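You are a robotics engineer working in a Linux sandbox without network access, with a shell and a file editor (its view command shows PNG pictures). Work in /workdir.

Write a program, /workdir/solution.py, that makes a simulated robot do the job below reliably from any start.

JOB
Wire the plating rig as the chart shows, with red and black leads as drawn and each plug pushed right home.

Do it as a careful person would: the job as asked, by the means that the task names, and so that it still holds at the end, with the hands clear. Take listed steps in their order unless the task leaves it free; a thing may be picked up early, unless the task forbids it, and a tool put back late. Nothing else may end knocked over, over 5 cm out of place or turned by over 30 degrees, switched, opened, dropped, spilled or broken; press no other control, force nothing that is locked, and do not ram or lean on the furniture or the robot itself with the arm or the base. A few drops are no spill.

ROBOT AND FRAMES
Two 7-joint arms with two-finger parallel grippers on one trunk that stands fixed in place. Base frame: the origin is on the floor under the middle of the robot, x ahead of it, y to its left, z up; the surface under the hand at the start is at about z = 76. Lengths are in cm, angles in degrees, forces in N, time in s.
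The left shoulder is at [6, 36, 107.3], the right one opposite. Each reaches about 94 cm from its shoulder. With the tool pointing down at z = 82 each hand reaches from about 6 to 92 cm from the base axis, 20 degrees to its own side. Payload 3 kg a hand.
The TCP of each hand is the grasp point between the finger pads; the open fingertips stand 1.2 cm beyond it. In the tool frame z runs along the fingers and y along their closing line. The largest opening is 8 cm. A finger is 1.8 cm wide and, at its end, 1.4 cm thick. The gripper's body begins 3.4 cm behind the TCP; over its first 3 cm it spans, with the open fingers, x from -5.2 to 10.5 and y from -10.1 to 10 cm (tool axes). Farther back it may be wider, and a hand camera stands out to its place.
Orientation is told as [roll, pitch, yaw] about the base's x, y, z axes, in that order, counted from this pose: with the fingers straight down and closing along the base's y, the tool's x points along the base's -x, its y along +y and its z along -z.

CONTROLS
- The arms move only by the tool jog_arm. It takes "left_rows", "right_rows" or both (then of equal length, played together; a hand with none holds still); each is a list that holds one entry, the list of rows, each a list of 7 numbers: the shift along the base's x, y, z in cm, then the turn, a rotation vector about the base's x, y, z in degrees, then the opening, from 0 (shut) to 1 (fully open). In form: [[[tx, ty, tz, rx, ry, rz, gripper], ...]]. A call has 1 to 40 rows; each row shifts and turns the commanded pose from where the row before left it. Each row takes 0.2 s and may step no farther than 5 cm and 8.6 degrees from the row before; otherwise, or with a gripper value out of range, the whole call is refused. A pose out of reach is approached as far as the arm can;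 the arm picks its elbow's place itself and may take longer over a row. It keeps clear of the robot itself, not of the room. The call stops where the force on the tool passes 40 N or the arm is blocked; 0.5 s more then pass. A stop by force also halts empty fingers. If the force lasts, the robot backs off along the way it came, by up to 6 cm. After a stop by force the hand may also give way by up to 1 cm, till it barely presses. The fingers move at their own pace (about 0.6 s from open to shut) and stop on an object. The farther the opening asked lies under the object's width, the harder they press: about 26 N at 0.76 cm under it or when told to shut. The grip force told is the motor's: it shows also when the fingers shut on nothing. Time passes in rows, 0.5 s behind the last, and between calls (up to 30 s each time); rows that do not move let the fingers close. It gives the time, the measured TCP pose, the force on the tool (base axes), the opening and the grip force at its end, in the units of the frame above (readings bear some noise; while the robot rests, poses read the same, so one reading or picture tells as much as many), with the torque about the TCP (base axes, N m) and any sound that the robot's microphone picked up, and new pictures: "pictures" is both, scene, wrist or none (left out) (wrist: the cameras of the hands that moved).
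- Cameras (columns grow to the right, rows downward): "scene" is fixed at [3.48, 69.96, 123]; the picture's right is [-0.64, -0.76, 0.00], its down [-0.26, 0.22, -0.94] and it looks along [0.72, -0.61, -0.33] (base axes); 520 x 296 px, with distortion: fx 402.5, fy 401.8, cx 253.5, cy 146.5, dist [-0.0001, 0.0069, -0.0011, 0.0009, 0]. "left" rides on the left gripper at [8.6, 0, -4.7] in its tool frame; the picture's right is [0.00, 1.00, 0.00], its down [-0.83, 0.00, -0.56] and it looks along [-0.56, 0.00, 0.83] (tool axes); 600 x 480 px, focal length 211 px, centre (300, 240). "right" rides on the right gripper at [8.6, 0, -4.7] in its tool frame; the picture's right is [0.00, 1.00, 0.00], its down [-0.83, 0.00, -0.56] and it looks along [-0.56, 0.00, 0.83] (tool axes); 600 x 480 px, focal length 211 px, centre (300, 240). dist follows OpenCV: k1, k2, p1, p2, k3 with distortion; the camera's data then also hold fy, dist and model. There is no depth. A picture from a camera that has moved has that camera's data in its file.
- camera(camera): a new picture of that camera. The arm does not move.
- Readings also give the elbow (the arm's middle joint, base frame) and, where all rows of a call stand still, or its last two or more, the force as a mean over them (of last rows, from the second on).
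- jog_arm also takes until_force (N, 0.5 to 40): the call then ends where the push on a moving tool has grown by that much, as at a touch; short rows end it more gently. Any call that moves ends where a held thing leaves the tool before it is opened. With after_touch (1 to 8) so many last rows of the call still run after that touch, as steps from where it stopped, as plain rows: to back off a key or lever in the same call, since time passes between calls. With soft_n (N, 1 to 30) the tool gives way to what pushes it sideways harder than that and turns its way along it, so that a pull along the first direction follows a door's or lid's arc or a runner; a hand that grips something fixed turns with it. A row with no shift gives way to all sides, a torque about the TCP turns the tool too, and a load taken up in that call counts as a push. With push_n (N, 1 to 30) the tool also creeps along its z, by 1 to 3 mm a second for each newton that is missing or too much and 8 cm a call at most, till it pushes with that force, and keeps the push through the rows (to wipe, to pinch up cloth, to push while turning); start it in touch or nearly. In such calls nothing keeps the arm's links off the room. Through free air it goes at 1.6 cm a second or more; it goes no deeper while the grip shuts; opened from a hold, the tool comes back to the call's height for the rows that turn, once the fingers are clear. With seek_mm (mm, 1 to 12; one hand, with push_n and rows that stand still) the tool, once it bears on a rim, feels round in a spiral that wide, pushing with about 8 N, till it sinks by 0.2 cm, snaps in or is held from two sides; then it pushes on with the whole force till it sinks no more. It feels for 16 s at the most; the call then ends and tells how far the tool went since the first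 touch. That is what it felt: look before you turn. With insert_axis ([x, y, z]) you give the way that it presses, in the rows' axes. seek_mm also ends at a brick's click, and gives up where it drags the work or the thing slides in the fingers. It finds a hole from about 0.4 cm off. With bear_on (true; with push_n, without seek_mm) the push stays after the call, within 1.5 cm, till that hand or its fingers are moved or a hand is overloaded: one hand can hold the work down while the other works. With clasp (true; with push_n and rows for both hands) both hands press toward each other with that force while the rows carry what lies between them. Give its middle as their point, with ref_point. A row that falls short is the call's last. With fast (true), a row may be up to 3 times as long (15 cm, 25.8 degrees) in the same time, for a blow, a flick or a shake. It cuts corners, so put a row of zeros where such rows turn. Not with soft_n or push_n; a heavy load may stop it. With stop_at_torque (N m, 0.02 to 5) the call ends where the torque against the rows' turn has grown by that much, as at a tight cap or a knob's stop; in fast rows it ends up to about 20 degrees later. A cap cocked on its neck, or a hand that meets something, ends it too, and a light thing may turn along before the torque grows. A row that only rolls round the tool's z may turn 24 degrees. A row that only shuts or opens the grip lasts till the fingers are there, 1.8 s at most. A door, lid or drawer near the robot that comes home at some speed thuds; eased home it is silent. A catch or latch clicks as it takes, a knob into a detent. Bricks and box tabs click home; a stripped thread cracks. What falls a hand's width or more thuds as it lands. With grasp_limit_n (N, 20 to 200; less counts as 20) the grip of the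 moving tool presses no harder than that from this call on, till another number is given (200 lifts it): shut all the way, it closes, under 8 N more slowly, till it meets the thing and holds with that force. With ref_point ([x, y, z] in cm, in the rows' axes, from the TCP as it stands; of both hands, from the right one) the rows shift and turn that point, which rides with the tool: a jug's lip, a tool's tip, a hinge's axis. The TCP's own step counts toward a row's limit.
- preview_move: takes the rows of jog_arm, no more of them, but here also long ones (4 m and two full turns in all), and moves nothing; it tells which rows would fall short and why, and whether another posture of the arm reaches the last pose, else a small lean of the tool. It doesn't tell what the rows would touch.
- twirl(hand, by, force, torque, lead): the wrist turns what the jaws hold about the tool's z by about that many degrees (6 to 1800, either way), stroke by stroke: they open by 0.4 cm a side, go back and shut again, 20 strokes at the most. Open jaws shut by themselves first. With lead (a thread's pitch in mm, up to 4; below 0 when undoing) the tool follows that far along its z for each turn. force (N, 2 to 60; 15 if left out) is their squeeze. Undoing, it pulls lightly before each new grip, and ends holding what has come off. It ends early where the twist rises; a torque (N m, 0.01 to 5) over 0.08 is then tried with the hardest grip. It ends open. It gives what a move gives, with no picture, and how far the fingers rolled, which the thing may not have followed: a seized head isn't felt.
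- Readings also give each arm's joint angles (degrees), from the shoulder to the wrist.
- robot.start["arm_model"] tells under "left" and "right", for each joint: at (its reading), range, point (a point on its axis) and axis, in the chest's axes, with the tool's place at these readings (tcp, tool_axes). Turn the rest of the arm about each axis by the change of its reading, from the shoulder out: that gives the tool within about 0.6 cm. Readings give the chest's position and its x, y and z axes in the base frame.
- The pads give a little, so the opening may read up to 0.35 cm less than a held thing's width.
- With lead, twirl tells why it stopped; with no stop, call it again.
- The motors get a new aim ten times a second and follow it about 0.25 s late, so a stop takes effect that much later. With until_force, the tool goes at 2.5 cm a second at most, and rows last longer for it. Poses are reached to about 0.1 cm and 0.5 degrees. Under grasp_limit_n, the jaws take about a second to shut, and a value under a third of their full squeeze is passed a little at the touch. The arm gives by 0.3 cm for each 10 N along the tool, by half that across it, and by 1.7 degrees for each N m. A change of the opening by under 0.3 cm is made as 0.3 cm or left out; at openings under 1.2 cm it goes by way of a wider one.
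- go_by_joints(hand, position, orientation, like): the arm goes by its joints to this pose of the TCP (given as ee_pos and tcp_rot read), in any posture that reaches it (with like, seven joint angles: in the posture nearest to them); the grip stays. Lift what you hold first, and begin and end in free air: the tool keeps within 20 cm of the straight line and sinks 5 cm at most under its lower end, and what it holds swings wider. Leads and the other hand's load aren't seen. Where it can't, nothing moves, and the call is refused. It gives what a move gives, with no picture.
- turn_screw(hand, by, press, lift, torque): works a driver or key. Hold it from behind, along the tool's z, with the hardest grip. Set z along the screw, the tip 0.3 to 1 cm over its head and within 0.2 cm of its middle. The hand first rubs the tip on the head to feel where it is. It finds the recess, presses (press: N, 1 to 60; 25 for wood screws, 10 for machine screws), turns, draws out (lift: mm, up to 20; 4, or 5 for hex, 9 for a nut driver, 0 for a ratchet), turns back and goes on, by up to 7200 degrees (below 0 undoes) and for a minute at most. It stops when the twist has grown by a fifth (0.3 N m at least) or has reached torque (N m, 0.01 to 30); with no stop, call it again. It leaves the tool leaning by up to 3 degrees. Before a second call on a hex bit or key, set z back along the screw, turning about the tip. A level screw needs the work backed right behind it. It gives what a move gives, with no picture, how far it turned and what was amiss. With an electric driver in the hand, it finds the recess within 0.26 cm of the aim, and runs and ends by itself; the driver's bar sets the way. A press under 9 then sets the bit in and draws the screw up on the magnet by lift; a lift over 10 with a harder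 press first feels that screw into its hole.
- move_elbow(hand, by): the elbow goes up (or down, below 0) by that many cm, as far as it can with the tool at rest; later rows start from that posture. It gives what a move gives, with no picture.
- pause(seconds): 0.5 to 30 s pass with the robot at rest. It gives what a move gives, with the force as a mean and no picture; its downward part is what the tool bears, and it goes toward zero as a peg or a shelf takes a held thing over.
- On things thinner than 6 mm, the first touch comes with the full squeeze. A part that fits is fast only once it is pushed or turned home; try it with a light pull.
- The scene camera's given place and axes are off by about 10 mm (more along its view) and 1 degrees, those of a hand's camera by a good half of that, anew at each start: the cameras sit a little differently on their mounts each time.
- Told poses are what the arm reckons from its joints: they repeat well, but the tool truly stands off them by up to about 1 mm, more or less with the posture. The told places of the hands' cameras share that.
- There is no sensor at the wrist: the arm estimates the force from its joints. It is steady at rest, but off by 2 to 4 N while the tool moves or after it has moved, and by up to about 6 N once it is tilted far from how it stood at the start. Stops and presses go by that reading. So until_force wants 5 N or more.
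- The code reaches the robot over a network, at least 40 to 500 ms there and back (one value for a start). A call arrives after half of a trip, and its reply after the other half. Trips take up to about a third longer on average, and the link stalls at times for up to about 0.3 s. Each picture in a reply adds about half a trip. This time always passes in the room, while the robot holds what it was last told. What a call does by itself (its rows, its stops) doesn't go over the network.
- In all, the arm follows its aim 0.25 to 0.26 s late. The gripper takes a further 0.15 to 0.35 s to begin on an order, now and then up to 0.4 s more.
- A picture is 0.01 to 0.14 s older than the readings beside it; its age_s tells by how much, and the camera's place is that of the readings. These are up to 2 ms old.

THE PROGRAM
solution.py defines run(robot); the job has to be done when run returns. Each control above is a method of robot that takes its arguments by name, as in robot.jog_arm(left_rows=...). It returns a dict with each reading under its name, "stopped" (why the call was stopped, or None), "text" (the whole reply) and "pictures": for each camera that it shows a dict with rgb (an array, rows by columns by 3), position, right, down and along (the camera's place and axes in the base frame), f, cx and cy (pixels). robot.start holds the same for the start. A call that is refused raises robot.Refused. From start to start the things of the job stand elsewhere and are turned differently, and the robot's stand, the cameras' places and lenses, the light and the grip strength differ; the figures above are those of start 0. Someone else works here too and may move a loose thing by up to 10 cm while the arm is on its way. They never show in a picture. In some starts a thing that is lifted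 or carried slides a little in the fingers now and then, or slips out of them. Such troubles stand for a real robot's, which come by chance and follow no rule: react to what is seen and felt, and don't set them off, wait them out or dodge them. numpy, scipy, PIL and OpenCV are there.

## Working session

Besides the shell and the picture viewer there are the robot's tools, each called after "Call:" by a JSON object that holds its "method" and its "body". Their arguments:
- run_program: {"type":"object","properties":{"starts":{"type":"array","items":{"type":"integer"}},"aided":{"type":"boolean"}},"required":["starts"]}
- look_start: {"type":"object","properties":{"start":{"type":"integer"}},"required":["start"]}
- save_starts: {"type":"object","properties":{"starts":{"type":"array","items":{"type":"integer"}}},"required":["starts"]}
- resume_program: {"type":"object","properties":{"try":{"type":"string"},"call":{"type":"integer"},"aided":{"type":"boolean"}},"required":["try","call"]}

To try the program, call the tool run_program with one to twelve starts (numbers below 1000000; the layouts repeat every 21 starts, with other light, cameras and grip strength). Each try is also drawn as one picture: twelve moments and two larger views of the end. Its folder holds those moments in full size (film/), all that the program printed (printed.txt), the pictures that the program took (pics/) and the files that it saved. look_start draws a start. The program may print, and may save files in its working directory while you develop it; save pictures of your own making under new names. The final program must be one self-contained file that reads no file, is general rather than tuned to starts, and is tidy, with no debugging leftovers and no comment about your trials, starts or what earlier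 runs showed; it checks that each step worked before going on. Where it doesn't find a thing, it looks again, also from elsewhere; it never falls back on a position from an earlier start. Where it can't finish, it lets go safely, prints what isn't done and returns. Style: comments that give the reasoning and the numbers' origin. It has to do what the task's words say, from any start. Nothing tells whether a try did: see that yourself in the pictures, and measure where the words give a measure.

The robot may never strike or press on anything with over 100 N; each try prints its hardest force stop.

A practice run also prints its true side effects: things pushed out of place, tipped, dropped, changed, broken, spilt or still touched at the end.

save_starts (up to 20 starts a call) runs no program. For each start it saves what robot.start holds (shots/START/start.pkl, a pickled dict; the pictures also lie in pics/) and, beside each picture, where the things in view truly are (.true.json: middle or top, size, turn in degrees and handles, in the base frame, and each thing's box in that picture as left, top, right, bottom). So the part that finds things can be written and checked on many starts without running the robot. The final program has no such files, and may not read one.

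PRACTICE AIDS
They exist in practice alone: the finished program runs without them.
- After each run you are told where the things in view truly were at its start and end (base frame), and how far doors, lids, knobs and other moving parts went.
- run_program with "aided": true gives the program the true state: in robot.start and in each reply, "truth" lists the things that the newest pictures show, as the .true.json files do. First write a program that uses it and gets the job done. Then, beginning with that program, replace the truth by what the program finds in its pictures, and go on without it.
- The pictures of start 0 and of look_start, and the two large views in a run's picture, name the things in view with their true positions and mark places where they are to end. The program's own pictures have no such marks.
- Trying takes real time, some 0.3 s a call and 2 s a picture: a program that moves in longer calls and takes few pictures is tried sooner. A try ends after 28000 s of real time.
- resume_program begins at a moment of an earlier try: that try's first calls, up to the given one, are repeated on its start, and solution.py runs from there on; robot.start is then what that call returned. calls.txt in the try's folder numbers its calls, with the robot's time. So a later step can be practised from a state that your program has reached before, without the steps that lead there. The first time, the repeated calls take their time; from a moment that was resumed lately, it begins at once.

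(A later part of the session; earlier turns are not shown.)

Call:
{"method": "run_program", "body": {"starts": [7045,7046,7048,7049,7050,7051,7052,7053,7054,7055]}}

```text
start 7045: the program ran to its end; ended at 1011 s after 469 calls; force stops 0; side effects: none; picture: runs/044_start7045/film.png
truly, at the start (base frame, cm): red lead middle [68.8, -9.6, 76.4]; red plug middle [62.8, 9.6, 76.6], turned -164.0 degrees; red plug middle [70.5, -29.4, 76.6], turned -7.0 degrees; black lead middle [65.0, 12.4, 76.5]; black plug middle [66.3, 32.6, 76.6], turned 180.0 degrees; black plug middle [62.3, -7.6, 76.6], turned -14.0 degrees; red lead middle [67.8, 3.7, 76.3]; red plug middle [68.0, 23.8, 76.6], turned 178.0 degrees; red plug middle [64.3, -16.0, 76.6], turned -19.0 degrees; black lead middle [75.4, 6.6, 76.3]; black plug middle [74.3, 26.8, 76.6], turned -174.0 degrees; black plug middle [76.7, -13.5, 76.6], turned 6.0 degrees; red lead middle [72.2, -2.0, 76.4]; red plug middle [62.8, 15.2, 76.7], turned -131.0 degrees; red plug middle [75.9, -21.6, 76.6], turned 5.0 degrees; caliper jaw middle [86.1, -34.3, 77.0], slid to -0.0 (shut 0.0, open 13.0)
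truly, at the end (base frame, cm): red lead middle [68.8, 17.8, 78.1]; red plug middle [78.1, 6.4, 79.8], turned 94.0 degrees; black lead middle [67.9, 4.3, 77.9]; black plug middle [78.0, 13.6, 79.8], turned -88.0 degrees; black plug middle [78.2, -3.8, 79.8], turned -95.0 degrees; red lead middle [68.2, -7.7, 78.0]; red plug middle [78.2, 1.8, 79.8], turned -88.0 degrees; red plug middle [78.4, -16.6, 79.8], turned 97.0 degrees; black lead middle [67.7, -15.0, 77.9]; black plug middle [78.3, -8.4, 79.8], turned -88.0 degrees; black plug middle [78.5, -21.2, 79.8], turned -95.0 degrees; red lead middle [67.1, 20.8, 78.0]; red plug middle [77.9, 25.1, 79.8], turned -87.0 degrees; red plug middle [78.0, 18.2, 79.8], turned -90.0 degrees
truly, parts that move: caliper jaw slides from 0 (shut) to 130 (open) mm: -0 at the start, -0 to -0 on the way, -0 at the end; right wing nut turns from 0 (shut) to 1440 (open) degrees: -0 at the start, -0 to -0 on the way, -0 at the end; left wing nut turns from 0 (shut) to 1440 (open) degrees: -0 at the start, -0 to -0 on the way, -0 at the end; washer on the stud slides from 0 (shut) to 7 (open) mm: 0 at the start, 0 to 0 on the way, 0 at the end
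a black plug is home in TANK CATHODE
a black plug is home in RHEOSTAT IN
a red plug is home in TANK ANODE
a red plug is home in AMMETER OUT
a black plug is home in RHEOSTAT OUT
a black plug is home in POWER SUPPLY MINUS
a red plug is home in AMMETER IN
a red plug is home in SWITCH BOX OUT
a red plug is home in POWER SUPPLY PLUS
a red plug is home in SWITCH BOX IN
done: all five leads are plugged in as the chart shows

start 7046: the program ran to its end; ended at 1019 s after 491 calls; force stops 0; side effects: none; picture: runs/044_start7046/film.png
truly, at the start (base frame, cm): red lead middle [61.9, -9.2, 76.3]; red plug middle [61.4, 11.0, 76.6], turned -179.0 degrees; red plug middle [62.6, -29.4, 76.6], turned 2.0 degrees; black lead middle [75.3, 3.0, 76.3]; black plug middle [74.6, 23.2, 76.6], turned 179.0 degrees; black plug middle [75.8, -17.2, 76.6], turned 7.0 degrees; red lead middle [65.0, 0.3, 76.3]; red plug middle [63.0, 20.4, 76.6], turned -175.0 degrees; red plug middle [67.3, -19.8, 76.6], turned 7.0 degrees; black lead middle [70.7, 4.5, 76.3]; black plug middle [70.3, 24.7, 76.6], turned 173.0 degrees; black plug middle [71.1, -15.7, 76.6], turned 10.0 degrees; red lead middle [72.8, -7.1, 76.4]; red plug middle [65.2, 11.0, 76.6], turned -141.0 degrees; red plug middle [74.2, -27.0, 76.6], turned -1.0 degrees; plating rig middle [82.8, -2.0, 81.1], turned -90.0 degrees
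truly, at the end (base frame, cm): red lead middle [66.8, 16.1, 78.1]; red plug middle [77.7, 20.2, 79.8], turned -90.0 degrees; red plug middle [77.8, 13.3, 79.8], turned -90.0 degrees; black lead middle [67.4, -19.8, 77.9]; black plug middle [78.0, -13.3, 79.8], turned -88.0 degrees; black plug middle [78.1, -26.1, 79.8], turned -105.0 degrees; red lead middle [67.9, -12.7, 78.1]; red plug middle [77.9, -3.1, 79.8], turned -89.0 degrees; red plug middle [78.0, -21.5, 79.8], turned -93.0 degrees; black lead middle [67.7, -0.3, 77.9]; black plug middle [77.9, 8.7, 79.8], turned -89.0 degrees; black plug middle [78.0, -8.7, 79.8], turned -95.0 degrees; red lead middle [68.7, 13.2, 78.3]; red plug middle [77.8, 24.8, 79.8], turned 92.0 degrees; red plug middle [77.9, 1.5, 79.8], turned -87.0 degrees
truly, parts that move: caliper jaw slides from 0 (shut) to 130 (open) mm: -0 at the start, -0 to -0 on the way, -0 at the end; right wing nut turns from 0 (shut) to 1440 (open) degrees: -0 at the start, -0 to -0 on the way, -0 at the end; left wing nut turns from 0 (shut) to 1440 (open) degrees: -0 at the start, -0 to -0 on the way, -0 at the end; washer on the stud slides from 0 (shut) to 7 (open) mm: 0 at the start, 0 to 0 on the way, 0 at the end; bronze bushing slides from 0 (shut) to 18 (open) mm: 0 at the start, 0 to 0 on the way, 0 at the end
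a black plug is home in TANK CATHODE
a black plug is home in RHEOSTAT IN
a red plug is home in TANK ANODE
a red plug is home in AMMETER OUT
a black plug is home in RHEOSTAT OUT
a black plug is home in POWER SUPPLY MINUS
a red plug is home in AMMETER IN
a red plug is home in SWITCH BOX OUT
a red plug is home in POWER SUPPLY PLUS
a red plug is home in SWITCH BOX IN
done: all five leads are plugged in as the chart shows

start 7048: the program ran to its end; ended at 927 s after 449 calls; force stops 1, the hardest at 40 N; side effects: none; picture: runs/044_start7048/film.png
truly, at the start (base frame, cm): red lead middle [62.9, -14.5, 76.3]; red plug middle [61.7, 5.7, 76.6], turned -177.0 degrees; red plug middle [64.2, -34.6, 76.6], turned 4.0 degrees; black lead middle [65.0, 6.4, 76.3]; black plug middle [65.3, 26.6, 76.6], turned 175.0 degrees; black plug middle [64.7, -13.8, 76.6], turned 3.0 degrees; red lead middle [69.4, -12.7, 76.3]; red plug middle [68.7, 7.5, 76.6], turned -178.0 degrees; red plug middle [70.4, -32.9, 76.6], turned 4.0 degrees; black lead middle [70.6, -3.2, 76.3]; black plug middle [70.4, 17.0, 76.6], turned 1.0 degrees; black plug middle [71.6, -23.3, 76.6], turned -173.0 degrees; red lead middle [74.4, -12.9, 76.3]; red plug middle [74.4, 7.3, 76.6], turned 180.0 degrees; red plug middle [74.5, -33.1, 76.6], turned 1.0 degrees
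truly, at the end (base frame, cm): red lead middle [66.9, 11.2, 77.9]; red plug middle [77.8, 15.2, 79.8], turned -89.0 degrees; red plug middle [77.8, 8.3, 79.8], turned -93.0 degrees; black lead middle [67.2, -24.4, 78.0]; black plug middle [77.8, -18.3, 79.8], turned 90.0 degrees; black plug middle [77.8, -31.1, 79.8], turned 90.0 degrees; red lead middle [68.6, 8.1, 78.1]; red plug middle [77.8, 19.8, 79.8], turned -89.0 degrees; red plug middle [77.8, -3.5, 79.8], turned 94.0 degrees; black lead middle [67.6, -5.0, 78.1]; black plug middle [77.8, 3.7, 79.8], turned -90.0 degrees; black plug middle [77.8, -13.7, 79.8], turned -90.0 degrees; red lead middle [67.7, -17.2, 78.2]; red plug middle [77.8, -8.1, 79.8], turned 93.0 degrees; red plug middle [77.8, -26.5, 79.8], turned -88.0 degrees
truly, parts that move: right wing nut turns from 0 (shut) to 1440 (open) degrees: -0 at the start, -0 to -0 on the way, -0 at the end; caliper jaw slides from 0 (shut) to 130 (open) mm: -0 at the start, -0 to -0 on the way, -0 at the end; left wing nut turns from 0 (shut) to 1440 (open) degrees: -0 at the start, -0 to -0 on the way, -0 at the end
a red plug is home in TANK ANODE
a red plug is home in AMMETER OUT
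a black plug is home in TANK CATHODE
a black plug is home in RHEOSTAT IN
a black plug is home in RHEOSTAT OUT
a black plug is home in POWER SUPPLY MINUS
a red plug is home in AMMETER IN
a red plug is home in SWITCH BOX OUT
a red plug is home in POWER SUPPLY PLUS
a red plug is home in SWITCH BOX IN
done: all five leads are plugged in as the chart shows

start 7049: the program ran to its end; ended at 1025 s after 479 calls; force stops 0; side effects: none; picture: runs/044_start7049/film.png
truly, at the start (base frame, cm): red lead middle [65.3, 1.4, 76.5]; red plug middle [76.6, 16.6, 76.8], turned 130.0 degrees; red plug middle [62.6, -17.9, 76.6], turned -2.0 degrees; black lead middle [64.4, 16.9, 76.3]; black plug middle [62.6, 37.0, 76.6], turned -177.0 degrees; black plug middle [63.9, -3.1, 76.6], turned -12.0 degrees; red lead middle [67.2, -0.5, 76.3]; red plug middle [68.5, 19.7, 76.6], turned 175.0 degrees; red plug middle [65.8, -20.6, 76.6], turned -3.0 degrees; black lead middle [73.5, 11.8, 76.3]; black plug middle [76.2, 31.7, 76.6], turned 178.0 degrees; black plug middle [72.8, -8.1, 76.6], turned 149.0 degrees; red lead middle [74.5, 4.0, 76.3]; red plug middle [74.3, 24.2, 76.7], turned -165.0 degrees; red plug middle [74.6, -16.2, 76.6], turned 1.0 degrees; plating rig middle [82.8, 8.0, 81.1], turned -90.0 degrees
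truly, at the end (base frame, cm): red lead middle [68.7, 22.6, 78.1]; red plug middle [78.1, 11.4, 79.8], turned -93.0 degrees; black lead middle [67.9, 9.7, 77.9]; black plug middle [78.0, 18.6, 79.8], turned -88.0 degrees; black plug middle [78.2, 1.2, 79.8], turned -99.0 degrees; red lead middle [67.0, 26.4, 78.2]; red plug middle [77.9, 30.1, 79.8], turned -91.0 degrees; red plug middle [78.0, 23.2, 79.8], turned -89.0 degrees; black lead middle [67.7, -9.9, 77.9]; black plug middle [78.2, -3.4, 79.8], turned -89.0 degrees; black plug middle [78.4, -16.2, 79.8], turned -91.0 degrees; red lead middle [68.2, -2.3, 78.1]; red plug middle [78.1, 6.8, 79.8], turned 91.0 degrees; red plug middle [78.2, -11.6, 79.8], turned 91.0 degrees
truly, parts that move: caliper jaw slides from 0 (shut) to 130 (open) mm: -0 at the start, -0 to -0 on the way, -0 at the end; right wing nut turns from 0 (shut) to 1440 (open) degrees: -0 at the start, -0 to -0 on the way, -0 at the end
a black plug is home in TANK CATHODE
a black plug is home in RHEOSTAT IN
a red plug is home in TANK ANODE
a red plug is home in AMMETER OUT
a black plug is home in RHEOSTAT OUT
a black plug is home in POWER SUPPLY MINUS
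a red plug is home in AMMETER IN
a red plug is home in SWITCH BOX OUT
a red plug is home in POWER SUPPLY PLUS
a red plug is home in SWITCH BOX IN
done: all five leads are plugged in as the chart shows

start 7050: the program ran to its end; ended at 867 s after 441 calls; force stops 0; side effects: none; picture: runs/044_start7050/film.png
truly, at the start (base frame, cm): red lead middle [62.9, -7.0, 76.3]; red plug middle [63.3, 13.2, 76.6], turned 179.0 degrees; red plug middle [62.8, -27.2, 76.6], turned 0.0 degrees; black lead middle [67.9, 8.6, 76.3]; black plug middle [69.7, 28.8, 76.6], turned 175.0 degrees; black plug middle [66.2, -11.5, 76.6], turned -5.0 degrees; red lead middle [68.1, -1.1, 76.4]; red plug middle [67.2, 19.0, 76.6], turned -175.0 degrees; red plug middle [68.7, -21.3, 76.6], turned 1.0 degrees; black lead middle [73.7, 2.2, 76.3]; black plug middle [75.9, 22.3, 76.6], turned 172.0 degrees; black plug middle [72.2, -18.0, 76.6], turned -5.0 degrees; red lead middle [74.9, -10.1, 76.3]; red plug middle [77.5, 9.9, 76.6], turned -6.0 degrees; red plug middle [72.5, -30.2, 76.6], turned 175.0 degrees; wiring chart middle [94.2, 24.5, 89.6], turned -90.0 degrees
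truly, at the end (base frame, cm): red lead middle [66.9, 16.1, 77.9]; red plug middle [77.8, 20.2, 79.8], turned -88.0 degrees; red plug middle [77.8, 13.3, 79.8], turned -92.0 degrees; black lead middle [67.2, -19.8, 77.9]; black plug middle [77.8, -13.3, 79.8], turned -68.0 degrees; black plug middle [77.8, -26.1, 79.8], turned 91.0 degrees; red lead middle [68.8, 13.2, 78.2]; red plug middle [77.8, 24.8, 79.8], turned 90.0 degrees; red plug middle [77.8, 1.5, 79.8], turned 90.0 degrees; black lead middle [67.6, -0.1, 77.9]; black plug middle [77.8, 8.7, 79.8], turned -87.0 degrees; black plug middle [77.8, -8.7, 79.8], turned -94.0 degrees; red lead middle [67.7, -12.5, 77.8]; red plug middle [77.8, -3.1, 79.8], turned -89.0 degrees; red plug middle [77.8, -21.5, 79.8], turned -92.0 degrees
truly, parts that move: caliper jaw slides from 0 (shut) to 130 (open) mm: -0 at the start, -0 to -0 on the way, -0 at the end; right wing nut turns from 0 (shut) to 1440 (open) degrees: -0 at the start, -0 to -0 on the way, -0 at the end; left wing nut turns from 0 (shut) to 1440 (open) degrees: -0 at the start, -0 to -0 on the way, -0 at the end; washer on the stud slides from 0 (shut) to 7 (open) mm: 0 at the start, 0 to 0 on the way, 0 at the end
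a red plug is home in TANK ANODE
a red plug is home in AMMETER OUT
a black plug is home in TANK CATHODE
a black plug is home in RHEOSTAT IN
a black plug is home in RHEOSTAT OUT
a black plug is home in POWER SUPPLY MINUS
a red plug is home in AMMETER IN
a red plug is home in SWITCH BOX OUT
a red plug is home in POWER SUPPLY PLUS
a red plug is home in SWITCH BOX IN
done: all five leads are plugged in as the chart shows

start 7051: the program ran to its end; ended at 905 s after 444 calls; force stops 0; side effects: none; picture: runs/044_start7051/film.png
truly, at the start (base frame, cm): red lead middle [63.4, -5.3, 76.3]; red plug middle [62.9, 14.9, 76.6], turned -179.0 degrees; red plug middle [64.1, -25.5, 76.6], turned 2.0 degrees; black lead middle [64.9, 7.7, 76.3]; black plug middle [64.0, 27.9, 76.6], turned 179.0 degrees; black plug middle [65.7, -12.5, 76.6], turned 5.0 degrees; red lead middle [67.7, -1.0, 76.3]; red plug middle [67.8, 19.2, 76.6], turned 179.0 degrees; red plug middle [67.8, -21.2, 76.6], turned 0.0 degrees; black lead middle [72.6, 7.9, 76.3]; black plug middle [74.4, 28.0, 76.6], turned 171.0 degrees; black plug middle [70.9, -12.3, 76.6], turned -1.0 degrees; red lead middle [73.8, -6.1, 76.3]; red plug middle [76.0, 14.0, 76.6], turned 173.0 degrees; red plug middle [71.7, -26.2, 76.6], turned -6.0 degrees
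truly, at the end (base frame, cm): red lead middle [67.0, 21.2, 78.0]; red plug middle [77.8, 25.1, 79.8], turned -92.0 degrees; red plug middle [77.9, 18.2, 79.8], turned 91.0 degrees; black lead middle [67.6, -15.0, 77.9]; black plug middle [78.1, -8.4, 79.8], turned -88.0 degrees; black plug middle [78.3, -21.2, 79.8], turned 105.0 degrees; red lead middle [68.7, 17.8, 78.1]; red plug middle [77.7, 29.7, 79.8], turned -87.0 degrees; red plug middle [78.0, 6.4, 79.8], turned 172.0 degrees; black lead middle [67.8, 4.7, 77.9]; black plug middle [77.9, 13.6, 79.8], turned -89.0 degrees; black plug middle [78.1, -3.8, 79.8], turned -92.0 degrees; red lead middle [68.1, -7.6, 77.8]; red plug middle [78.0, 1.8, 79.8], turned -89.0 degrees; red plug middle [78.2, -16.6, 79.8], turned -93.0 degrees
truly, parts that move: caliper jaw slides from 0 (shut) to 130 (open) mm: -0 at the start, -0 to -0 on the way, -0 at the end; right wing nut turns from 0 (shut) to 1440 (open) degrees: -0 at the start, -0 to -0 on the way, -0 at the end; left wing nut turns from 0 (shut) to 1440 (open) degrees: -0 at the start, -0 to -0 on the way, -0 at the end; washer on the stud slides from 0 (shut) to 7 (open) mm: 0 at the start, 0 to 0 on the way, 0 at the end; bronze bushing slides from 0 (shut) to 18 (open) mm: 0 at the start, 0 to 0 on the way, 0 at the end
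a red plug is home in TANK ANODE
a red plug is home in AMMETER OUT
a black plug is home in TANK CATHODE
a black plug is home in RHEOSTAT IN
a black plug is home in RHEOSTAT OUT
a black plug is home in POWER SUPPLY MINUS
a red plug is home in AMMETER IN
a red plug is home in SWITCH BOX OUT
a red plug is home in POWER SUPPLY PLUS
a red plug is home in SWITCH BOX IN
done: all five leads are plugged in as the chart shows

start 7052: the program ran to its end; ended at 938 s after 451 calls; force stops 0; side effects: none; picture: runs/044_start7052/film.png
truly, at the start (base frame, cm): red lead middle [62.9, -8.9, 76.3]; red plug middle [62.1, 11.3, 76.6], turned -178.0 degrees; red plug middle [63.7, -29.1, 76.6], turned 3.0 degrees; black lead middle [64.7, 4.8, 76.3]; black plug middle [64.3, 25.0, 76.6], turned 177.0 degrees; black plug middle [65.0, -15.4, 76.6], turned 4.0 degrees; red lead middle [69.9, -10.2, 76.3]; red plug middle [69.1, 10.0, 76.6], turned -178.0 degrees; red plug middle [71.1, -30.4, 76.6], turned 4.0 degrees; black lead middle [70.9, 5.6, 76.3]; black plug middle [71.0, 25.8, 76.6], turned 172.0 degrees; black plug middle [71.8, -14.6, 76.6], turned 26.0 degrees; red lead middle [75.6, -7.0, 76.3]; red plug middle [75.0, 13.2, 76.6], turned -179.0 degrees; red plug middle [76.3, -27.2, 76.6], turned 2.0 degrees; caliper jaw middle [86.1, -39.3, 77.0], slid to -0.0 (shut 0.0, open 13.0)
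truly, at the end (base frame, cm): red lead middle [66.9, 16.1, 78.0]; red plug middle [77.7, 20.2, 79.8], turned -89.0 degrees; red plug middle [77.8, 13.3, 79.8], turned -90.0 degrees; black lead middle [67.1, -19.7, 77.9]; black plug middle [77.7, -13.3, 79.8], turned -73.0 degrees; black plug middle [77.8, -26.1, 79.8], turned 91.0 degrees; red lead middle [68.6, 13.1, 78.2]; red plug middle [77.8, 24.8, 79.8], turned -90.0 degrees; red plug middle [77.8, 1.5, 79.8], turned -90.0 degrees; black lead middle [67.6, 0.3, 78.1]; black plug middle [77.8, 8.7, 79.8], turned 91.0 degrees; black plug middle [77.7, -8.7, 79.8], turned -87.0 degrees; red lead middle [67.7, -12.4, 77.9]; red plug middle [77.8, -3.1, 79.8], turned -89.0 degrees; red plug middle [77.8, -21.5, 79.8], turned -93.0 degrees
truly, parts that move: caliper jaw slides from 0 (shut) to 130 (open) mm: -0 at the start, -0 to -0 on the way, -0 at the end; right wing nut turns from 0 (shut) to 1440 (open) degrees: -0 at the start, -0 to -0 on the way, -0 at the end; left wing nut turns from 0 (shut) to 1440 (open) degrees: -0 at the start, -0 to -0 on the way, -0 at the end; washer on the stud slides from 0 (shut) to 7 (open) mm: 0 at the start, 0 to 0 on the way, 0 at the end
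a red plug is home in TANK ANODE
a red plug is home in AMMETER OUT
a black plug is home in TANK CATHODE
a black plug is home in RHEOSTAT IN
a black plug is home in RHEOSTAT OUT
a black plug is home in POWER SUPPLY MINUS
a red plug is home in AMMETER IN
a red plug is home in SWITCH BOX OUT
a red plug is home in POWER SUPPLY PLUS
a red plug is home in SWITCH BOX IN
done: all five leads are plugged in as the chart shows

start 7053: the program ran to its end; ended at 950 s after 424 calls; force stops 0; side effects: none; picture: runs/044_start7053/film.png
truly, at the start (base frame, cm): red lead middle [61.6, 1.7, 76.3]; red plug middle [61.9, 21.9, 76.6], turned 179.0 degrees; red plug middle [61.4, -18.5, 76.6], turned 0.0 degrees; black lead middle [64.1, 16.1, 76.3]; black plug middle [62.9, 36.2, 76.6], turned -177.0 degrees; black plug middle [65.5, -4.1, 76.6], turned 4.0 degrees; red lead middle [68.6, -1.0, 76.3]; red plug middle [64.8, 18.6, 76.6], turned -162.0 degrees; red plug middle [69.3, -21.2, 76.6], turned 0.0 degrees; black lead middle [70.2, 12.3, 76.3]; black plug middle [69.3, 32.4, 76.6], turned 175.0 degrees; black plug middle [71.0, -7.9, 76.6], turned 15.0 degrees; red lead middle [73.6, 1.2, 76.3]; red plug middle [74.6, 21.4, 76.6], turned 177.0 degrees; red plug middle [72.7, -19.0, 76.6], turned -2.0 degrees
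truly, at the end (base frame, cm): red lead middle [66.9, 26.3, 77.9]; red plug middle [77.8, 30.2, 79.8], turned -87.0 degrees; red plug middle [77.7, 23.3, 79.8], turned 98.0 degrees; black lead middle [67.6, 9.8, 77.9]; black plug middle [77.8, 18.7, 79.8], turned -89.0 degrees; black plug middle [77.8, 1.3, 79.8], turned -104.0 degrees; red lead middle [68.6, 23.0, 78.1]; red plug middle [77.8, 34.8, 79.8], turned -89.0 degrees; red plug middle [77.8, 11.5, 79.8], turned 92.0 degrees; black lead middle [67.2, -9.8, 77.9]; black plug middle [77.8, -3.3, 79.8], turned -89.0 degrees; black plug middle [77.8, -16.1, 79.8], turned 176.0 degrees; red lead middle [67.8, -2.4, 77.8]; red plug middle [77.8, 6.9, 79.8], turned -86.0 degrees; red plug middle [77.8, -11.5, 79.8], turned 146.0 degrees
truly, parts that move: caliper jaw slides from 0 (shut) to 130 (open) mm: -0 at the start, -0 to -0 on the way, -0 at the end; right wing nut turns from 0 (shut) to 1440 (open) degrees: -0 at the start, -0 to -0 on the way, -0 at the end; left wing nut turns from 0 (shut) to 1440 (open) degrees: -0 at the start, -0 to -0 on the way, -0 at the end; washer on the stud slides from 0 (shut) to 7 (open) mm: 0 at the start, 0 to 0 on the way, 0 at the end; bronze bushing slides from 0 (shut) to 18 (open) mm: 0 at the start, 0 to 0 on the way, 0 at the end
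a red plug is home in TANK ANODE
a red plug is home in AMMETER OUT
a black plug is home in TANK CATHODE
a black plug is home in RHEOSTAT IN
a black plug is home in RHEOSTAT OUT
a black plug is home in POWER SUPPLY MINUS
a red plug is home in AMMETER IN
a red plug is home in SWITCH BOX OUT
a red plug is home in POWER SUPPLY PLUS
a red plug is home in SWITCH BOX IN
done: all five leads are plugged in as the chart shows

start 7054: the program ran to its end; ended at 920 s after 466 calls; force stops 0; side effects: none; picture: runs/044_start7054/film.png
truly, at the start (base frame, cm): red lead middle [61.6, -6.2, 76.3]; red plug middle [62.0, 14.0, 76.6], turned 179.0 degrees; red plug middle [61.5, -26.4, 76.6], turned 0.0 degrees; black lead middle [64.1, 4.4, 76.3]; black plug middle [63.0, 24.6, 76.6], turned 179.0 degrees; black plug middle [65.2, -15.8, 76.6], turned 7.0 degrees; red lead middle [70.1, -4.4, 76.3]; red plug middle [69.3, 15.8, 76.6], turned -178.0 degrees; red plug middle [71.0, -24.6, 76.6], turned 3.0 degrees; black lead middle [73.0, 7.5, 76.3]; black plug middle [74.2, 27.6, 76.6], turned 173.0 degrees; black plug middle [71.9, -12.7, 76.6], turned 0.0 degrees; red lead middle [75.3, -5.1, 76.3]; red plug middle [76.2, 15.1, 76.6], turned 177.0 degrees; red plug middle [74.5, -25.2, 76.6], turned -2.0 degrees; plating rig middle [82.8, 3.0, 81.1], turned -90.0 degrees
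truly, at the end (base frame, cm): red lead middle [66.9, 21.3, 77.9]; black lead middle [67.6, 4.8, 77.9]; black plug middle [77.8, 13.7, 79.8], turned -90.0 degrees; black plug middle [77.8, -3.7, 79.8], turned -92.0 degrees; red lead middle [68.7, 18.2, 78.1]; red plug middle [77.8, 6.5, 79.8], turned -89.0 degrees; black lead middle [67.2, -14.9, 77.9]; black plug middle [77.8, -8.3, 79.8], turned -89.0 degrees; black plug middle [77.8, -21.1, 79.8], turned 102.0 degrees; red lead middle [67.8, -7.5, 77.8]; red plug middle [77.8, 1.9, 79.8], turned -88.0 degrees; red plug middle [77.8, -16.5, 79.8], turned 94.0 degrees
truly, parts that move: caliper jaw slides from 0 (shut) to 130 (open) mm: -0 at the start, -0 to -0 on the way, -0 at the end; right wing nut turns from 0 (shut) to 1440 (open) degrees: -0 at the start, -0 to -0 on the way, -0 at the end
a red plug is home in TANK ANODE
a red plug is home in AMMETER OUT
a black plug is home in TANK CATHODE
a black plug is home in RHEOSTAT IN
a black plug is home in RHEOSTAT OUT
a black plug is home in POWER SUPPLY MINUS
a red plug is home in AMMETER IN
a red plug is home in SWITCH BOX OUT
a red plug is home in POWER SUPPLY PLUS
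a red plug is home in SWITCH BOX IN
done: all five leads are plugged in as the chart shows

start 7055: the program ran to its end; ended at 1025 s after 464 calls; force stops 0; side effects: none; picture: runs/044_start7055/film.png
truly, at the start (base frame, cm): red lead middle [62.3, -12.0, 76.3]; red plug middle [62.9, 8.2, 76.6], turned 178.0 degrees; red plug middle [61.9, -32.2, 76.6], turned -1.0 degrees; black lead middle [65.7, -5.2, 76.3]; black plug middle [66.0, 15.0, 76.6], turned 175.0 degrees; black plug middle [65.4, -25.4, 76.6], turned 3.0 degrees; red lead middle [75.1, -0.7, 76.4]; red plug middle [75.1, 19.5, 76.6], turned -180.0 degrees; red plug middle [76.7, -20.8, 76.6], turned 7.0 degrees; black lead middle [71.7, -4.0, 76.3]; black plug middle [71.7, 16.2, 76.6], turned 176.0 degrees; black plug middle [71.7, -24.2, 76.6], turned 4.0 degrees; red lead middle [75.4, -9.8, 76.3]; red plug middle [76.3, 10.0, 76.6], turned -171.0 degrees; red plug middle [74.8, -29.6, 76.6], turned 12.0 degrees; plating rig middle [82.8, -7.0, 81.1], turned -90.0 degrees
truly, at the end (base frame, cm): red lead middle [66.9, 11.1, 78.0]; red plug middle [77.8, 15.2, 79.8], turned -90.0 degrees; red plug middle [77.8, 8.3, 79.8], turned -90.0 degrees; black lead middle [67.6, -5.2, 77.9]; black plug middle [77.8, 3.7, 79.8], turned -89.0 degrees; black plug middle [77.8, -13.7, 79.8], turned -101.0 degrees; red lead middle [68.7, 8.0, 78.0]; red plug middle [77.7, 19.8, 79.8], turned 90.0 degrees; red plug middle [77.8, -3.5, 79.8], turned 90.0 degrees; black lead middle [67.2, -24.4, 78.0]; black plug middle [77.8, -18.3, 79.8], turned 90.0 degrees; black plug middle [77.8, -31.1, 79.8], turned 90.0 degrees; red lead middle [67.7, -17.2, 78.1]; red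 plug middle [77.8, -8.1, 79.8], turned -91.0 degrees; red plug middle [77.7, -26.5, 79.8], turned -89.0 degrees
truly, parts that move: caliper jaw slides from 0 (shut) to 130 (open) mm: -0 at the start, -0 to -0 on the way, -0 at the end
a red plug is home in TANK ANODE
a red plug is home in AMMETER OUT
a black plug is home in TANK CATHODE
a black plug is home in RHEOSTAT IN
a black plug is home in RHEOSTAT OUT
a black plug is home in POWER SUPPLY MINUS
a red plug is home in AMMETER IN
a red plug is home in SWITCH BOX OUT
a red plug is home in POWER SUPPLY PLUS
a red plug is home in SWITCH BOX IN
done: all five leads are plugged in as the chart shows
```

```bash
cd /workdir; cmp solution.py final_v6.py && echo same; grep -c trouble runs/044_*/printed.txt; ls runs/044_start7054 runs/044_start7054/film; ls runs/044_start7054/pics | tail -8; grep -v -E 'jog_arm$|camera$|pause$' runs/044_start7048/calls.txt | head
```

```text
same
runs/044_start7045/printed.txt:0
runs/044_start7046/printed.txt:0
runs/044_start7048/printed.txt:0
runs/044_start7049/printed.txt:0
runs/044_start7050/printed.txt:0
runs/044_start7051/printed.txt:0
runs/044_start7052/printed.txt:0
runs/044_start7053/printed.txt:0
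runs/044_start7054/printed.txt:0
runs/044_start7055/printed.txt:0
runs/044_start7054:
calls.txt
film
film.png
pics
printed.txt
solution.py

runs/044_start7054/film:
00_0s.png
01_36s.png
02_62s.png
03_106s.png
04_156s.png
05_226s.png
06_286s.png
07_398s.png
08_554s.png
09_725s.png
10_804s.png
11_920s.png
511_left.json
511_left.png
513_left.json
513_left.png
516_right.json
516_right.png
518_right.json
518_right.png
366 782.4 s go_by_joints
```

Call:
{"method": "run_program", "body": {"starts": [7068,7089,7110,7131,7152,7173,7066,7070]}}

```text
start 7068: the program ran to its end; ended at 990 s after 497 calls; force stops 0; side effects: none; picture: runs/045_start7068/film.png
truly, at the start (base frame, cm): red lead middle [62.3, 3.2, 76.3]; red plug middle [61.8, 23.4, 76.6], turned 1.0 degrees; red plug middle [62.2, -17.0, 76.7], turned 177.0 degrees; black lead middle [66.8, 9.4, 76.4]; black plug middle [67.6, 29.6, 76.6], turned -3.0 degrees; black plug middle [65.3, -10.8, 76.6], turned 177.0 degrees; red lead middle [67.6, -1.9, 76.3]; red plug middle [68.7, 18.3, 76.6], turned 177.0 degrees; red plug middle [66.6, -22.1, 76.6], turned -2.0 degrees; black lead middle [69.7, 6.0, 76.5]; black plug middle [70.9, 25.9, 76.6], turned 1.0 degrees; black plug middle [62.2, -12.1, 77.2], turned 146.0 degrees; red lead middle [72.7, -4.4, 76.3]; red plug middle [74.1, 15.7, 76.6], turned 176.0 degrees; red plug middle [71.5, -24.6, 76.6], turned -5.0 degrees; caliper jaw middle [86.1, -34.3, 77.0], slid to -0.0 (shut 0.0, open 13.0)
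truly, at the end (base frame, cm): red lead middle [67.0, 21.4, 78.0]; red plug middle [77.8, 25.1, 79.8], turned -89.0 degrees; red plug middle [77.8, 18.3, 79.8], turned -91.0 degrees; black lead middle [67.4, -14.7, 77.9]; black plug middle [77.9, -8.3, 79.8], turned 88.0 degrees; black plug middle [78.0, -21.1, 79.8], turned 92.0 degrees; red lead middle [68.6, 17.9, 78.3]; red plug middle [77.9, 6.5, 79.8], turned -93.0 degrees; black lead middle [67.7, 4.9, 78.1]; black plug middle [77.9, 13.7, 79.8], turned -91.0 degrees; black plug middle [77.9, -3.7, 79.8], turned -90.0 degrees; red lead middle [67.9, -7.5, 77.9]; red plug middle [77.9, 1.9, 79.8], turned -89.0 degrees; red plug middle [78.0, -16.5, 79.8], turned -92.0 degrees
truly, parts that move: caliper jaw slides from 0 (shut) to 130 (open) mm: -0 at the start, -0 to -0 on the way, -0 at the end; right wing nut turns from 0 (shut) to 1440 (open) degrees: -0 at the start, -0 to -0 on the way, -0 at the end
a red plug is home in TANK ANODE
a red plug is home in AMMETER OUT
a black plug is home in TANK CATHODE
a black plug is home in RHEOSTAT IN
a black plug is home in RHEOSTAT OUT
a black plug is home in POWER SUPPLY MINUS
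a red plug is home in AMMETER IN
trouble: the pin did not find SWITCH BOX OUT
a red plug is home in SWITCH BOX OUT
a red plug is home in POWER SUPPLY PLUS
a red plug is home in SWITCH BOX IN
done: all five leads are plugged in as the chart shows

start 7089: the program ran to its end; ended at 951 s after 450 calls; force stops 0; side effects: none; picture: runs/045_start7089/film.png
truly, at the start (base frame, cm): red lead middle [62.3, 3.2, 76.3]; red plug middle [61.8, 23.4, 76.6], turned 1.0 degrees; red plug middle [62.2, -17.0, 76.7], turned 177.0 degrees; black lead middle [66.8, 9.4, 76.4]; black plug middle [67.6, 29.6, 76.6], turned -3.0 degrees; black plug middle [65.3, -10.8, 76.6], turned 177.0 degrees; red lead middle [67.6, -1.9, 76.3]; red plug middle [68.7, 18.3, 76.6], turned 177.0 degrees; red plug middle [66.6, -22.1, 76.6], turned -2.0 degrees; black lead middle [69.7, 6.1, 76.5]; black plug middle [70.9, 25.9, 76.6], turned 1.0 degrees; black plug middle [62.2, -12.1, 77.2], turned 146.0 degrees; red lead middle [72.7, -4.4, 76.3]; red plug middle [74.1, 15.7, 76.6], turned 176.0 degrees; red plug middle [71.5, -24.6, 76.6], turned -5.0 degrees; wiring chart middle [94.2, 29.5, 89.6], turned -90.0 degrees
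truly, at the end (base frame, cm): red lead middle [67.0, 21.4, 78.0]; red plug middle [77.8, 25.1, 79.8], turned -86.0 degrees; red plug middle [77.8, 18.2, 79.8], turned 93.0 degrees; black lead middle [67.4, -14.9, 77.9]; black plug middle [78.0, -8.4, 79.8], turned -66.0 degrees; black plug middle [78.1, -21.2, 79.8], turned 92.0 degrees; red lead middle [68.6, 17.8, 78.2]; red plug middle [77.9, 6.4, 79.8], turned -93.0 degrees; black lead middle [67.8, 4.8, 78.1]; black plug middle [77.9, 13.6, 79.8], turned -91.0 degrees; black plug middle [78.0, -3.8, 79.8], turned -89.0 degrees; red lead middle [68.0, -7.5, 77.9]; red plug middle [78.0, 1.8, 79.8], turned -89.0 degrees; red plug middle [78.1, -16.6, 79.8], turned 106.0 degrees
truly, parts that move: caliper jaw slides from 0 (shut) to 130 (open) mm: -0 at the start, -0 to -0 on the way, -0 at the end
a red plug is home in TANK ANODE
a red plug is home in AMMETER OUT
a black plug is home in TANK CATHODE
a black plug is home in RHEOSTAT IN
a black plug is home in RHEOSTAT OUT
a black plug is home in POWER SUPPLY MINUS
a red plug is home in AMMETER IN
a red plug is home in SWITCH BOX OUT
a red plug is home in POWER SUPPLY PLUS
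a red plug is home in SWITCH BOX IN
done: all five leads are plugged in as the chart shows

start 7110: the program ran to its end; ended at 901 s after 447 calls; force stops 0; side effects: none; picture: runs/045_start7110/film.png
truly, at the start (base frame, cm): red lead middle [62.3, 3.2, 76.3]; red plug middle [61.8, 23.4, 76.6], turned 1.0 degrees; red plug middle [62.2, -17.0, 76.7], turned 177.0 degrees; black lead middle [66.8, 9.4, 76.4]; black plug middle [67.6, 29.6, 76.6], turned -3.0 degrees; black plug middle [65.3, -10.8, 76.6], turned 177.0 degrees; red lead middle [67.6, -1.9, 76.3]; red plug middle [68.7, 18.3, 76.6], turned 177.0 degrees; red plug middle [66.6, -22.1, 76.6], turned -2.0 degrees; black lead middle [69.7, 6.0, 76.5]; black plug middle [70.9, 25.9, 76.6], turned 1.0 degrees; black plug middle [62.2, -12.1, 77.2], turned 146.0 degrees; red lead middle [72.7, -4.4, 76.3]; red plug middle [74.1, 15.7, 76.6], turned 176.0 degrees; red plug middle [71.5, -24.6, 76.6], turned -5.0 degrees; wiring chart middle [94.2, 29.5, 89.6], turned -90.0 degrees
truly, at the end (base frame, cm): red lead middle [67.5, 21.6, 78.0]; red plug middle [78.4, 25.2, 79.8], turned -89.0 degrees; red plug middle [78.3, 18.3, 79.8], turned 90.0 degrees; black lead middle [67.3, -14.7, 77.9]; black plug middle [78.0, -8.2, 79.8], turned -90.0 degrees; black plug middle [77.9, -21.1, 79.8], turned -118.0 degrees; red lead middle [69.1, 18.2, 78.3]; red plug middle [78.4, 29.8, 79.8], turned -88.0 degrees; red plug middle [78.2, 6.6, 79.8], turned 96.0 degrees; black lead middle [67.9, 5.1, 78.1]; black plug middle [78.3, 13.7, 79.8], turned -91.0 degrees; black plug middle [78.1, -3.7, 79.8], turned -91.0 degrees; red lead middle [68.0, -7.3, 77.8]; red plug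 middle [78.1, 1.9, 79.8], turned -89.0 degrees; red plug middle [77.9, -16.5, 79.8], turned 94.0 degrees
truly, parts that move: caliper jaw slides from 0 (shut) to 130 (open) mm: -0 at the start, -0 to -0 on the way, -0 at the end; left wing nut turns from 0 (shut) to 1440 (open) degrees: -0 at the start, -0 to -0 on the way, -0 at the end; right wing nut turns from 0 (shut) to 1440 (open) degrees: -0 at the start, -0 to -0 on the way, -0 at the end
a red plug is home in TANK ANODE
a red plug is home in AMMETER OUT
a black plug is home in TANK CATHODE
a black plug is home in RHEOSTAT IN
a black plug is home in RHEOSTAT OUT
a black plug is home in POWER SUPPLY MINUS
a red plug is home in AMMETER IN
a red plug is home in SWITCH BOX OUT
a red plug is home in POWER SUPPLY PLUS
a red plug is home in SWITCH BOX IN
done: all five leads are plugged in as the chart shows

start 7131: the program ran to its end; ended at 1017 s after 464 calls; force stops 0; side effects: none; picture: runs/045_start7131/film.png
truly, at the start (base frame, cm): red lead middle [62.3, 3.2, 76.3]; red plug middle [61.8, 23.4, 76.6], turned 1.0 degrees; red plug middle [62.2, -17.0, 76.7], turned 177.0 degrees; black lead middle [66.8, 9.4, 76.4]; black plug middle [67.6, 29.6, 76.6], turned -3.0 degrees; black plug middle [65.3, -10.8, 76.6], turned 177.0 degrees; red lead middle [67.6, -1.9, 76.3]; red plug middle [68.7, 18.3, 76.6], turned 177.0 degrees; red plug middle [66.6, -22.1, 76.6], turned -2.0 degrees; black lead middle [69.7, 6.0, 76.5]; black plug middle [70.9, 25.9, 76.6], turned 1.0 degrees; black plug middle [62.2, -12.1, 77.2], turned 146.0 degrees; red lead middle [72.7, -4.4, 76.3]; red plug middle [74.1, 15.7, 76.6], turned 176.0 degrees; red plug middle [71.5, -24.6, 76.6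], turned -5.0 degrees; caliper jaw middle [86.1, -34.3, 77.0], slid to -0.0 (shut 0.0, open 13.0)
truly, at the end (base frame, cm): red lead middle [66.9, 21.5, 78.0]; black lead middle [67.3, -14.8, 77.9]; black plug middle [77.9, -8.3, 79.8], turned 79.0 degrees; black plug middle [77.9, -21.1, 79.8], turned 91.0 degrees; red lead middle [68.6, 18.0, 78.1]; red plug middle [77.8, 29.8, 79.8], turned -89.0 degrees; red plug middle [77.8, 6.5, 79.8], turned -95.0 degrees; black lead middle [67.6, 4.9, 77.9]; black plug middle [77.8, 13.7, 79.8], turned -89.0 degrees; black plug middle [77.8, -3.7, 79.8], turned 101.0 degrees; red lead middle [67.8, -7.5, 77.8]; red plug middle [77.8, 1.9, 79.8], turned -89.0 degrees; red plug middle [77.9, -16.5, 79.8], turned -96.0 degrees
truly, parts that move: caliper jaw slides from 0 (shut) to 130 (open) mm: -0 at the start, -0 to -0 on the way, -0 at the end
a red plug is home in TANK ANODE
a red plug is home in AMMETER OUT
a black plug is home in TANK CATHODE
a black plug is home in RHEOSTAT IN
a black plug is home in RHEOSTAT OUT
a black plug is home in POWER SUPPLY MINUS
a red plug is home in AMMETER IN
a red plug is home in SWITCH BOX OUT
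a red plug is home in POWER SUPPLY PLUS
a red plug is home in SWITCH BOX IN
done: all five leads are plugged in as the chart shows

start 7152: the program ran to its end; ended at 980 s after 504 calls; force stops 0; side effects: none; picture: runs/045_start7152/film.png
truly, at the start (base frame, cm): red lead middle [62.3, 3.2, 76.3]; red plug middle [61.8, 23.4, 76.6], turned 1.0 degrees; red plug middle [62.2, -17.0, 76.7], turned 177.0 degrees; black lead middle [66.8, 9.4, 76.4]; black plug middle [67.6, 29.6, 76.6], turned -3.0 degrees; black plug middle [65.3, -10.8, 76.6], turned 177.0 degrees; red lead middle [67.6, -1.9, 76.3]; red plug middle [68.7, 18.3, 76.6], turned 177.0 degrees; red plug middle [66.6, -22.1, 76.6], turned -2.0 degrees; black lead middle [69.7, 6.1, 76.5]; black plug middle [70.9, 25.9, 76.6], turned 1.0 degrees; black plug middle [62.2, -12.1, 77.2], turned 146.0 degrees; red lead middle [72.7, -4.4, 76.3]; red plug middle [74.1, 15.7, 76.6], turned 176.0 degrees; red plug middle [71.5, -24.6, 76.6], turned -5.0 degrees; caliper jaw middle [86.1, -34.3, 77.0], slid to -0.0 (shut 0.0, open 13.0)
truly, at the end (base frame, cm): red lead middle [67.7, 21.5, 78.0]; red plug middle [78.6, 18.3, 79.8], turned 94.0 degrees; black lead middle [68.0, -14.4, 77.9]; black plug middle [78.6, -8.3, 79.8], turned 90.0 degrees; black plug middle [78.6, -21.1, 79.8], turned 90.0 degrees; red lead middle [69.4, 18.1, 78.2]; red plug middle [78.6, 6.5, 79.8], turned -93.0 degrees; black lead middle [68.4, 4.9, 78.1]; black plug middle [78.6, 13.7, 79.8], turned 91.0 degrees; black plug middle [78.6, -3.7, 79.8], turned 3.0 degrees; red lead middle [68.5, -7.5, 77.8]; red plug middle [78.6, 1.9, 79.8], turned -88.0 degrees; red plug middle [78.6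, -16.5, 79.8], turned 106.0 degrees
truly, parts that move: caliper jaw slides from 0 (shut) to 130 (open) mm: -0 at the start, -0 to -0 on the way, -0 at the end
a red plug is home in TANK ANODE
a red plug is home in AMMETER OUT
a black plug is home in TANK CATHODE
a black plug is home in RHEOSTAT IN
a black plug is home in RHEOSTAT OUT
a black plug is home in POWER SUPPLY MINUS
a red plug is home in AMMETER IN
a red plug is home in SWITCH BOX OUT
a red plug is home in POWER SUPPLY PLUS
a red plug is home in SWITCH BOX IN
done: all five leads are plugged in as the chart shows

start 7173: the program ran to its end; ended at 942 s after 511 calls; force stops 0; side effects: pl black4 a on the floor; pl black4 b on the floor; picture: runs/045_start7173/film.png
truly, at the start (base frame, cm): red lead middle [62.3, 3.2, 76.3]; red plug middle [61.8, 23.4, 76.6], turned 1.0 degrees; red plug middle [62.2, -17.0, 76.7], turned 177.0 degrees; black lead middle [66.8, 9.4, 76.4]; black plug middle [67.6, 29.6, 76.6], turned -3.0 degrees; black plug middle [65.3, -10.8, 76.6], turned 177.0 degrees; red lead middle [67.6, -1.9, 76.3]; red plug middle [68.7, 18.3, 76.6], turned 177.0 degrees; red plug middle [66.6, -22.1, 76.6], turned -2.0 degrees; black lead middle [69.7, 6.0, 76.5]; black plug middle [70.9, 25.9, 76.6], turned 1.0 degrees; black plug middle [62.2, -12.1, 77.2], turned 146.0 degrees; red lead middle [72.7, -4.4, 76.3]; red plug middle [74.1, 15.7, 76.6], turned 176.0 degrees; red plug middle [71.5, -24.6, 76.6], turned -5.0 degrees; wiring chart middle [94.2, 29.5, 89.6], turned -90.0 degrees
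truly, at the end (base frame, cm): red lead middle [75.3, 57.7, 76.3]; red plug middle [75.4, 37.4, 76.6], turned 1.0 degrees; black lead middle [67.2, -14.2, 77.9]; black plug middle [77.7, -8.3, 79.8], turned -88.0 degrees; black plug middle [77.7, -21.1, 79.8], turned -90.0 degrees; red lead middle [71.0, 61.2, 76.3]; red plug middle [70.7, 81.4, 76.7], turned 177.0 degrees; red plug middle [71.5, 41.0, 76.6], turned 1.0 degrees; black lead middle [56.3, 30.3, 0.5]; black plug middle [43.4, 16.6, 0.7], turned -64.0 degrees; red lead middle [67.7, -7.5, 77.8]; red plug middle [77.7, 1.9, 79.8], turned -87.0 degrees; red plug middle [77.7, -16.5, 79.8], turned 106.0 degrees
truly, parts that move: caliper jaw slides from 0 (shut) to 130 (open) mm: -0 at the start, -0 to -0 on the way, -0 at the end
a red plug is home in TANK ANODE
a red plug is home in AMMETER OUT
a black plug is home in TANK CATHODE
a black plug is home in RHEOSTAT IN
trouble: no loose black lead is to be seen
trouble: no loose black lead is to be seen
trouble: no loose black lead is to be seen
trouble: no loose black lead is to be seen
trouble: no loose black lead is to be seen
trouble: no loose black lead is to be seen
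trouble: no loose black lead is to be seen
trouble: no loose black lead is to be seen
trouble: no loose black lead is to be seen
trouble: no loose black lead is to be seen
trouble: no loose black lead is to be seen
trouble: no loose black lead is to be seen
trouble: no loose black lead is to be seen
trouble: no loose black lead is to be seen
trouble: no loose black lead is to be seen
trouble: no loose black lead is to be seen
trouble: no loose black lead is to be seen
trouble: no loose black lead is to be seen
trouble: no loose black lead is to be seen
trouble: no loose black lead is to be seen
trouble: no loose black lead is to be seen
trouble: no loose black lead is to be seen
trouble: no loose black lead is to be seen
trouble: no loose black lead is to be seen
trouble: no loose black lead is to be seen
trouble: no loose black lead is to be seen
trouble: no loose black lead is to be seen
trouble: no loose black lead is to be seen
trouble: no loose black lead is to be seen
trouble: no loose black lead is to be seen
trouble: no loose black lead is to be seen
trouble: no loose black lead is to be seen
trouble: no loose black lead is to be seen
trouble: no loose black lead is to be seen
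trouble: no loose black lead is to be seen
trouble: no loose black lead is to be seen
trouble: no loose black lead is to be seen
trouble: no loose black lead is to be seen
trouble: no loose black lead is to be seen
trouble: no loose black lead is to be seen
trouble: no loose black lead is to be seen
trouble: no loose black lead is to be seen
trouble: no loose black lead is to be seen
trouble: no loose black lead is to be seen
trouble: no loose black lead is to be seen
trouble: no loose black lead is to be seen
trouble: no loose black lead is to be seen
trouble: no loose black lead is to be seen
not done: no plug is right home in SWITCH BOX OUT, SWITCH BOX IN, POWER SUPPLY PLUS, POWER SUPPLY MINUS, AMMETER IN, RHEOSTAT OUT

start 7066: the program ran to its end; ended at 1040 s after 473 calls; force stops 0; side effects: none; picture: runs/045_start7066/film.png
truly, at the start (base frame, cm): red lead middle [68.8, -9.6, 76.4]; red plug middle [62.8, 9.6, 76.6], turned -164.0 degrees; red plug middle [70.5, -29.4, 76.6], turned -7.0 degrees; black lead middle [65.0, 12.4, 76.5]; black plug middle [66.3, 32.6, 76.6], turned 180.0 degrees; black plug middle [62.3, -7.6, 76.6], turned -14.0 degrees; red lead middle [67.8, 3.7, 76.3]; red plug middle [68.0, 23.8, 76.6], turned 178.0 degrees; red plug middle [64.3, -16.0, 76.6], turned -19.0 degrees; black lead middle [75.4, 6.6, 76.3]; black plug middle [74.3, 26.8, 76.6], turned -174.0 degrees; black plug middle [76.7, -13.5, 76.6], turned 6.0 degrees; red lead middle [72.2, -2.0, 76.4]; red plug middle [62.8, 15.2, 76.7], turned -131.0 degrees; red plug middle [75.9, -21.6, 76.6], turned 5.0 degrees
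truly, at the end (base frame, cm): red lead middle [68.7, 17.9, 78.1]; red plug middle [77.9, 6.4, 79.8], turned 102.0 degrees; black lead middle [67.7, 4.5, 77.8]; black plug middle [77.9, 13.6, 79.8], turned -89.0 degrees; black plug middle [78.0, -3.8, 79.8], turned -91.0 degrees; red lead middle [67.9, -7.7, 78.0]; red plug middle [78.0, 1.8, 79.8], turned -88.0 degrees; red plug middle [78.0, -16.6, 79.8], turned 93.0 degrees; black lead middle [67.4, -14.9, 77.9]; black plug middle [78.0, -8.4, 79.8], turned -89.0 degrees; black plug middle [78.1, -21.2, 79.8], turned -92.0 degrees; red lead middle [67.0, 21.0, 78.0]; red plug middle [77.8, 25.1, 79.8], turned -88.0 degrees; red plug middle [77.9, 18.2, 79.8], turned -91.0 degrees
truly, parts that move: caliper jaw slides from 0 (shut) to 130 (open) mm: -0 at the start, -0 to -0 on the way, -0 at the end
a black plug is home in TANK CATHODE
a black plug is home in RHEOSTAT IN
a red plug is home in TANK ANODE
a red plug is home in AMMETER OUT
a black plug is home in RHEOSTAT OUT
a black plug is home in POWER SUPPLY MINUS
a red plug is home in AMMETER IN
a red plug is home in SWITCH BOX OUT
a red plug is home in POWER SUPPLY PLUS
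a red plug is home in SWITCH BOX IN
done: all five leads are plugged in as the chart shows

start 7070: the program ran to its end; ended at 1152 s after 485 calls; force stops 0; side effects: none; picture: runs/045_start7070/film.png
truly, at the start (base frame, cm): red lead middle [65.3, 1.4, 76.5]; red plug middle [76.6, 16.6, 76.8], turned 130.0 degrees; red plug middle [62.6, -17.9, 76.6], turned -2.0 degrees; black lead middle [64.4, 16.9, 76.3]; black plug middle [62.6, 37.0, 76.6], turned -177.0 degrees; black plug middle [63.9, -3.1, 76.6], turned -12.0 degrees; red lead middle [67.2, -0.5, 76.3]; red plug middle [68.5, 19.7, 76.6], turned 175.0 degrees; red plug middle [65.8, -20.6, 76.6], turned -3.0 degrees; black lead middle [73.5, 11.8, 76.3]; black plug middle [76.2, 31.7, 76.6], turned 178.0 degrees; black plug middle [72.8, -8.1, 76.6], turned 149.0 degrees; red lead middle [74.5, 4.0, 76.3]; red plug middle [74.3, 24.2, 76.7], turned -165.0 degrees; red plug middle [74.6, -16.2, 76.6], turned 1.0 degrees; caliper jaw middle [86.1, -29.3, 77.0], slid to -0.0 (shut 0.0, open 13.0)
truly, at the end (base frame, cm): red lead middle [67.7, -2.6, 78.1]; red plug middle [77.8, 6.9, 79.8], turned -89.0 degrees; red plug middle [77.8, -11.5, 79.8], turned -92.0 degrees; black lead middle [67.6, 9.9, 77.9]; black plug middle [77.8, 18.7, 79.8], turned -88.0 degrees; black plug middle [77.8, 1.3, 79.8], turned 92.0 degrees; red lead middle [67.0, 26.6, 78.0]; red plug middle [77.8, 30.2, 79.8], turned -86.0 degrees; red plug middle [77.8, 23.3, 79.8], turned 91.0 degrees; black lead middle [67.1, -9.7, 77.9]; black plug middle [77.8, -3.3, 79.8], turned -89.0 degrees; black plug middle [77.8, -16.1, 79.8], turned -92.0 degrees; red lead middle [68.7, 23.0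, 77.9]; red plug middle [77.8, 34.8, 79.8], turned -88.0 degrees; red plug middle [77.8, 11.5, 79.8], turned -109.0 degrees
truly, parts that move: caliper jaw slides from 0 (shut) to 130 (open) mm: -0 at the start, -0 to -0 on the way, -0 at the end
a black plug is home in TANK CATHODE
a black plug is home in RHEOSTAT IN
a red plug is home in TANK ANODE
a red plug is home in AMMETER OUT
a black plug is home in RHEOSTAT OUT
a black plug is home in POWER SUPPLY MINUS
a red plug is home in AMMETER IN
a red plug is home in SWITCH BOX OUT
a red plug is home in POWER SUPPLY PLUS
a red plug is home in SWITCH BOX IN
done: all five leads are plugged in as the chart shows
```

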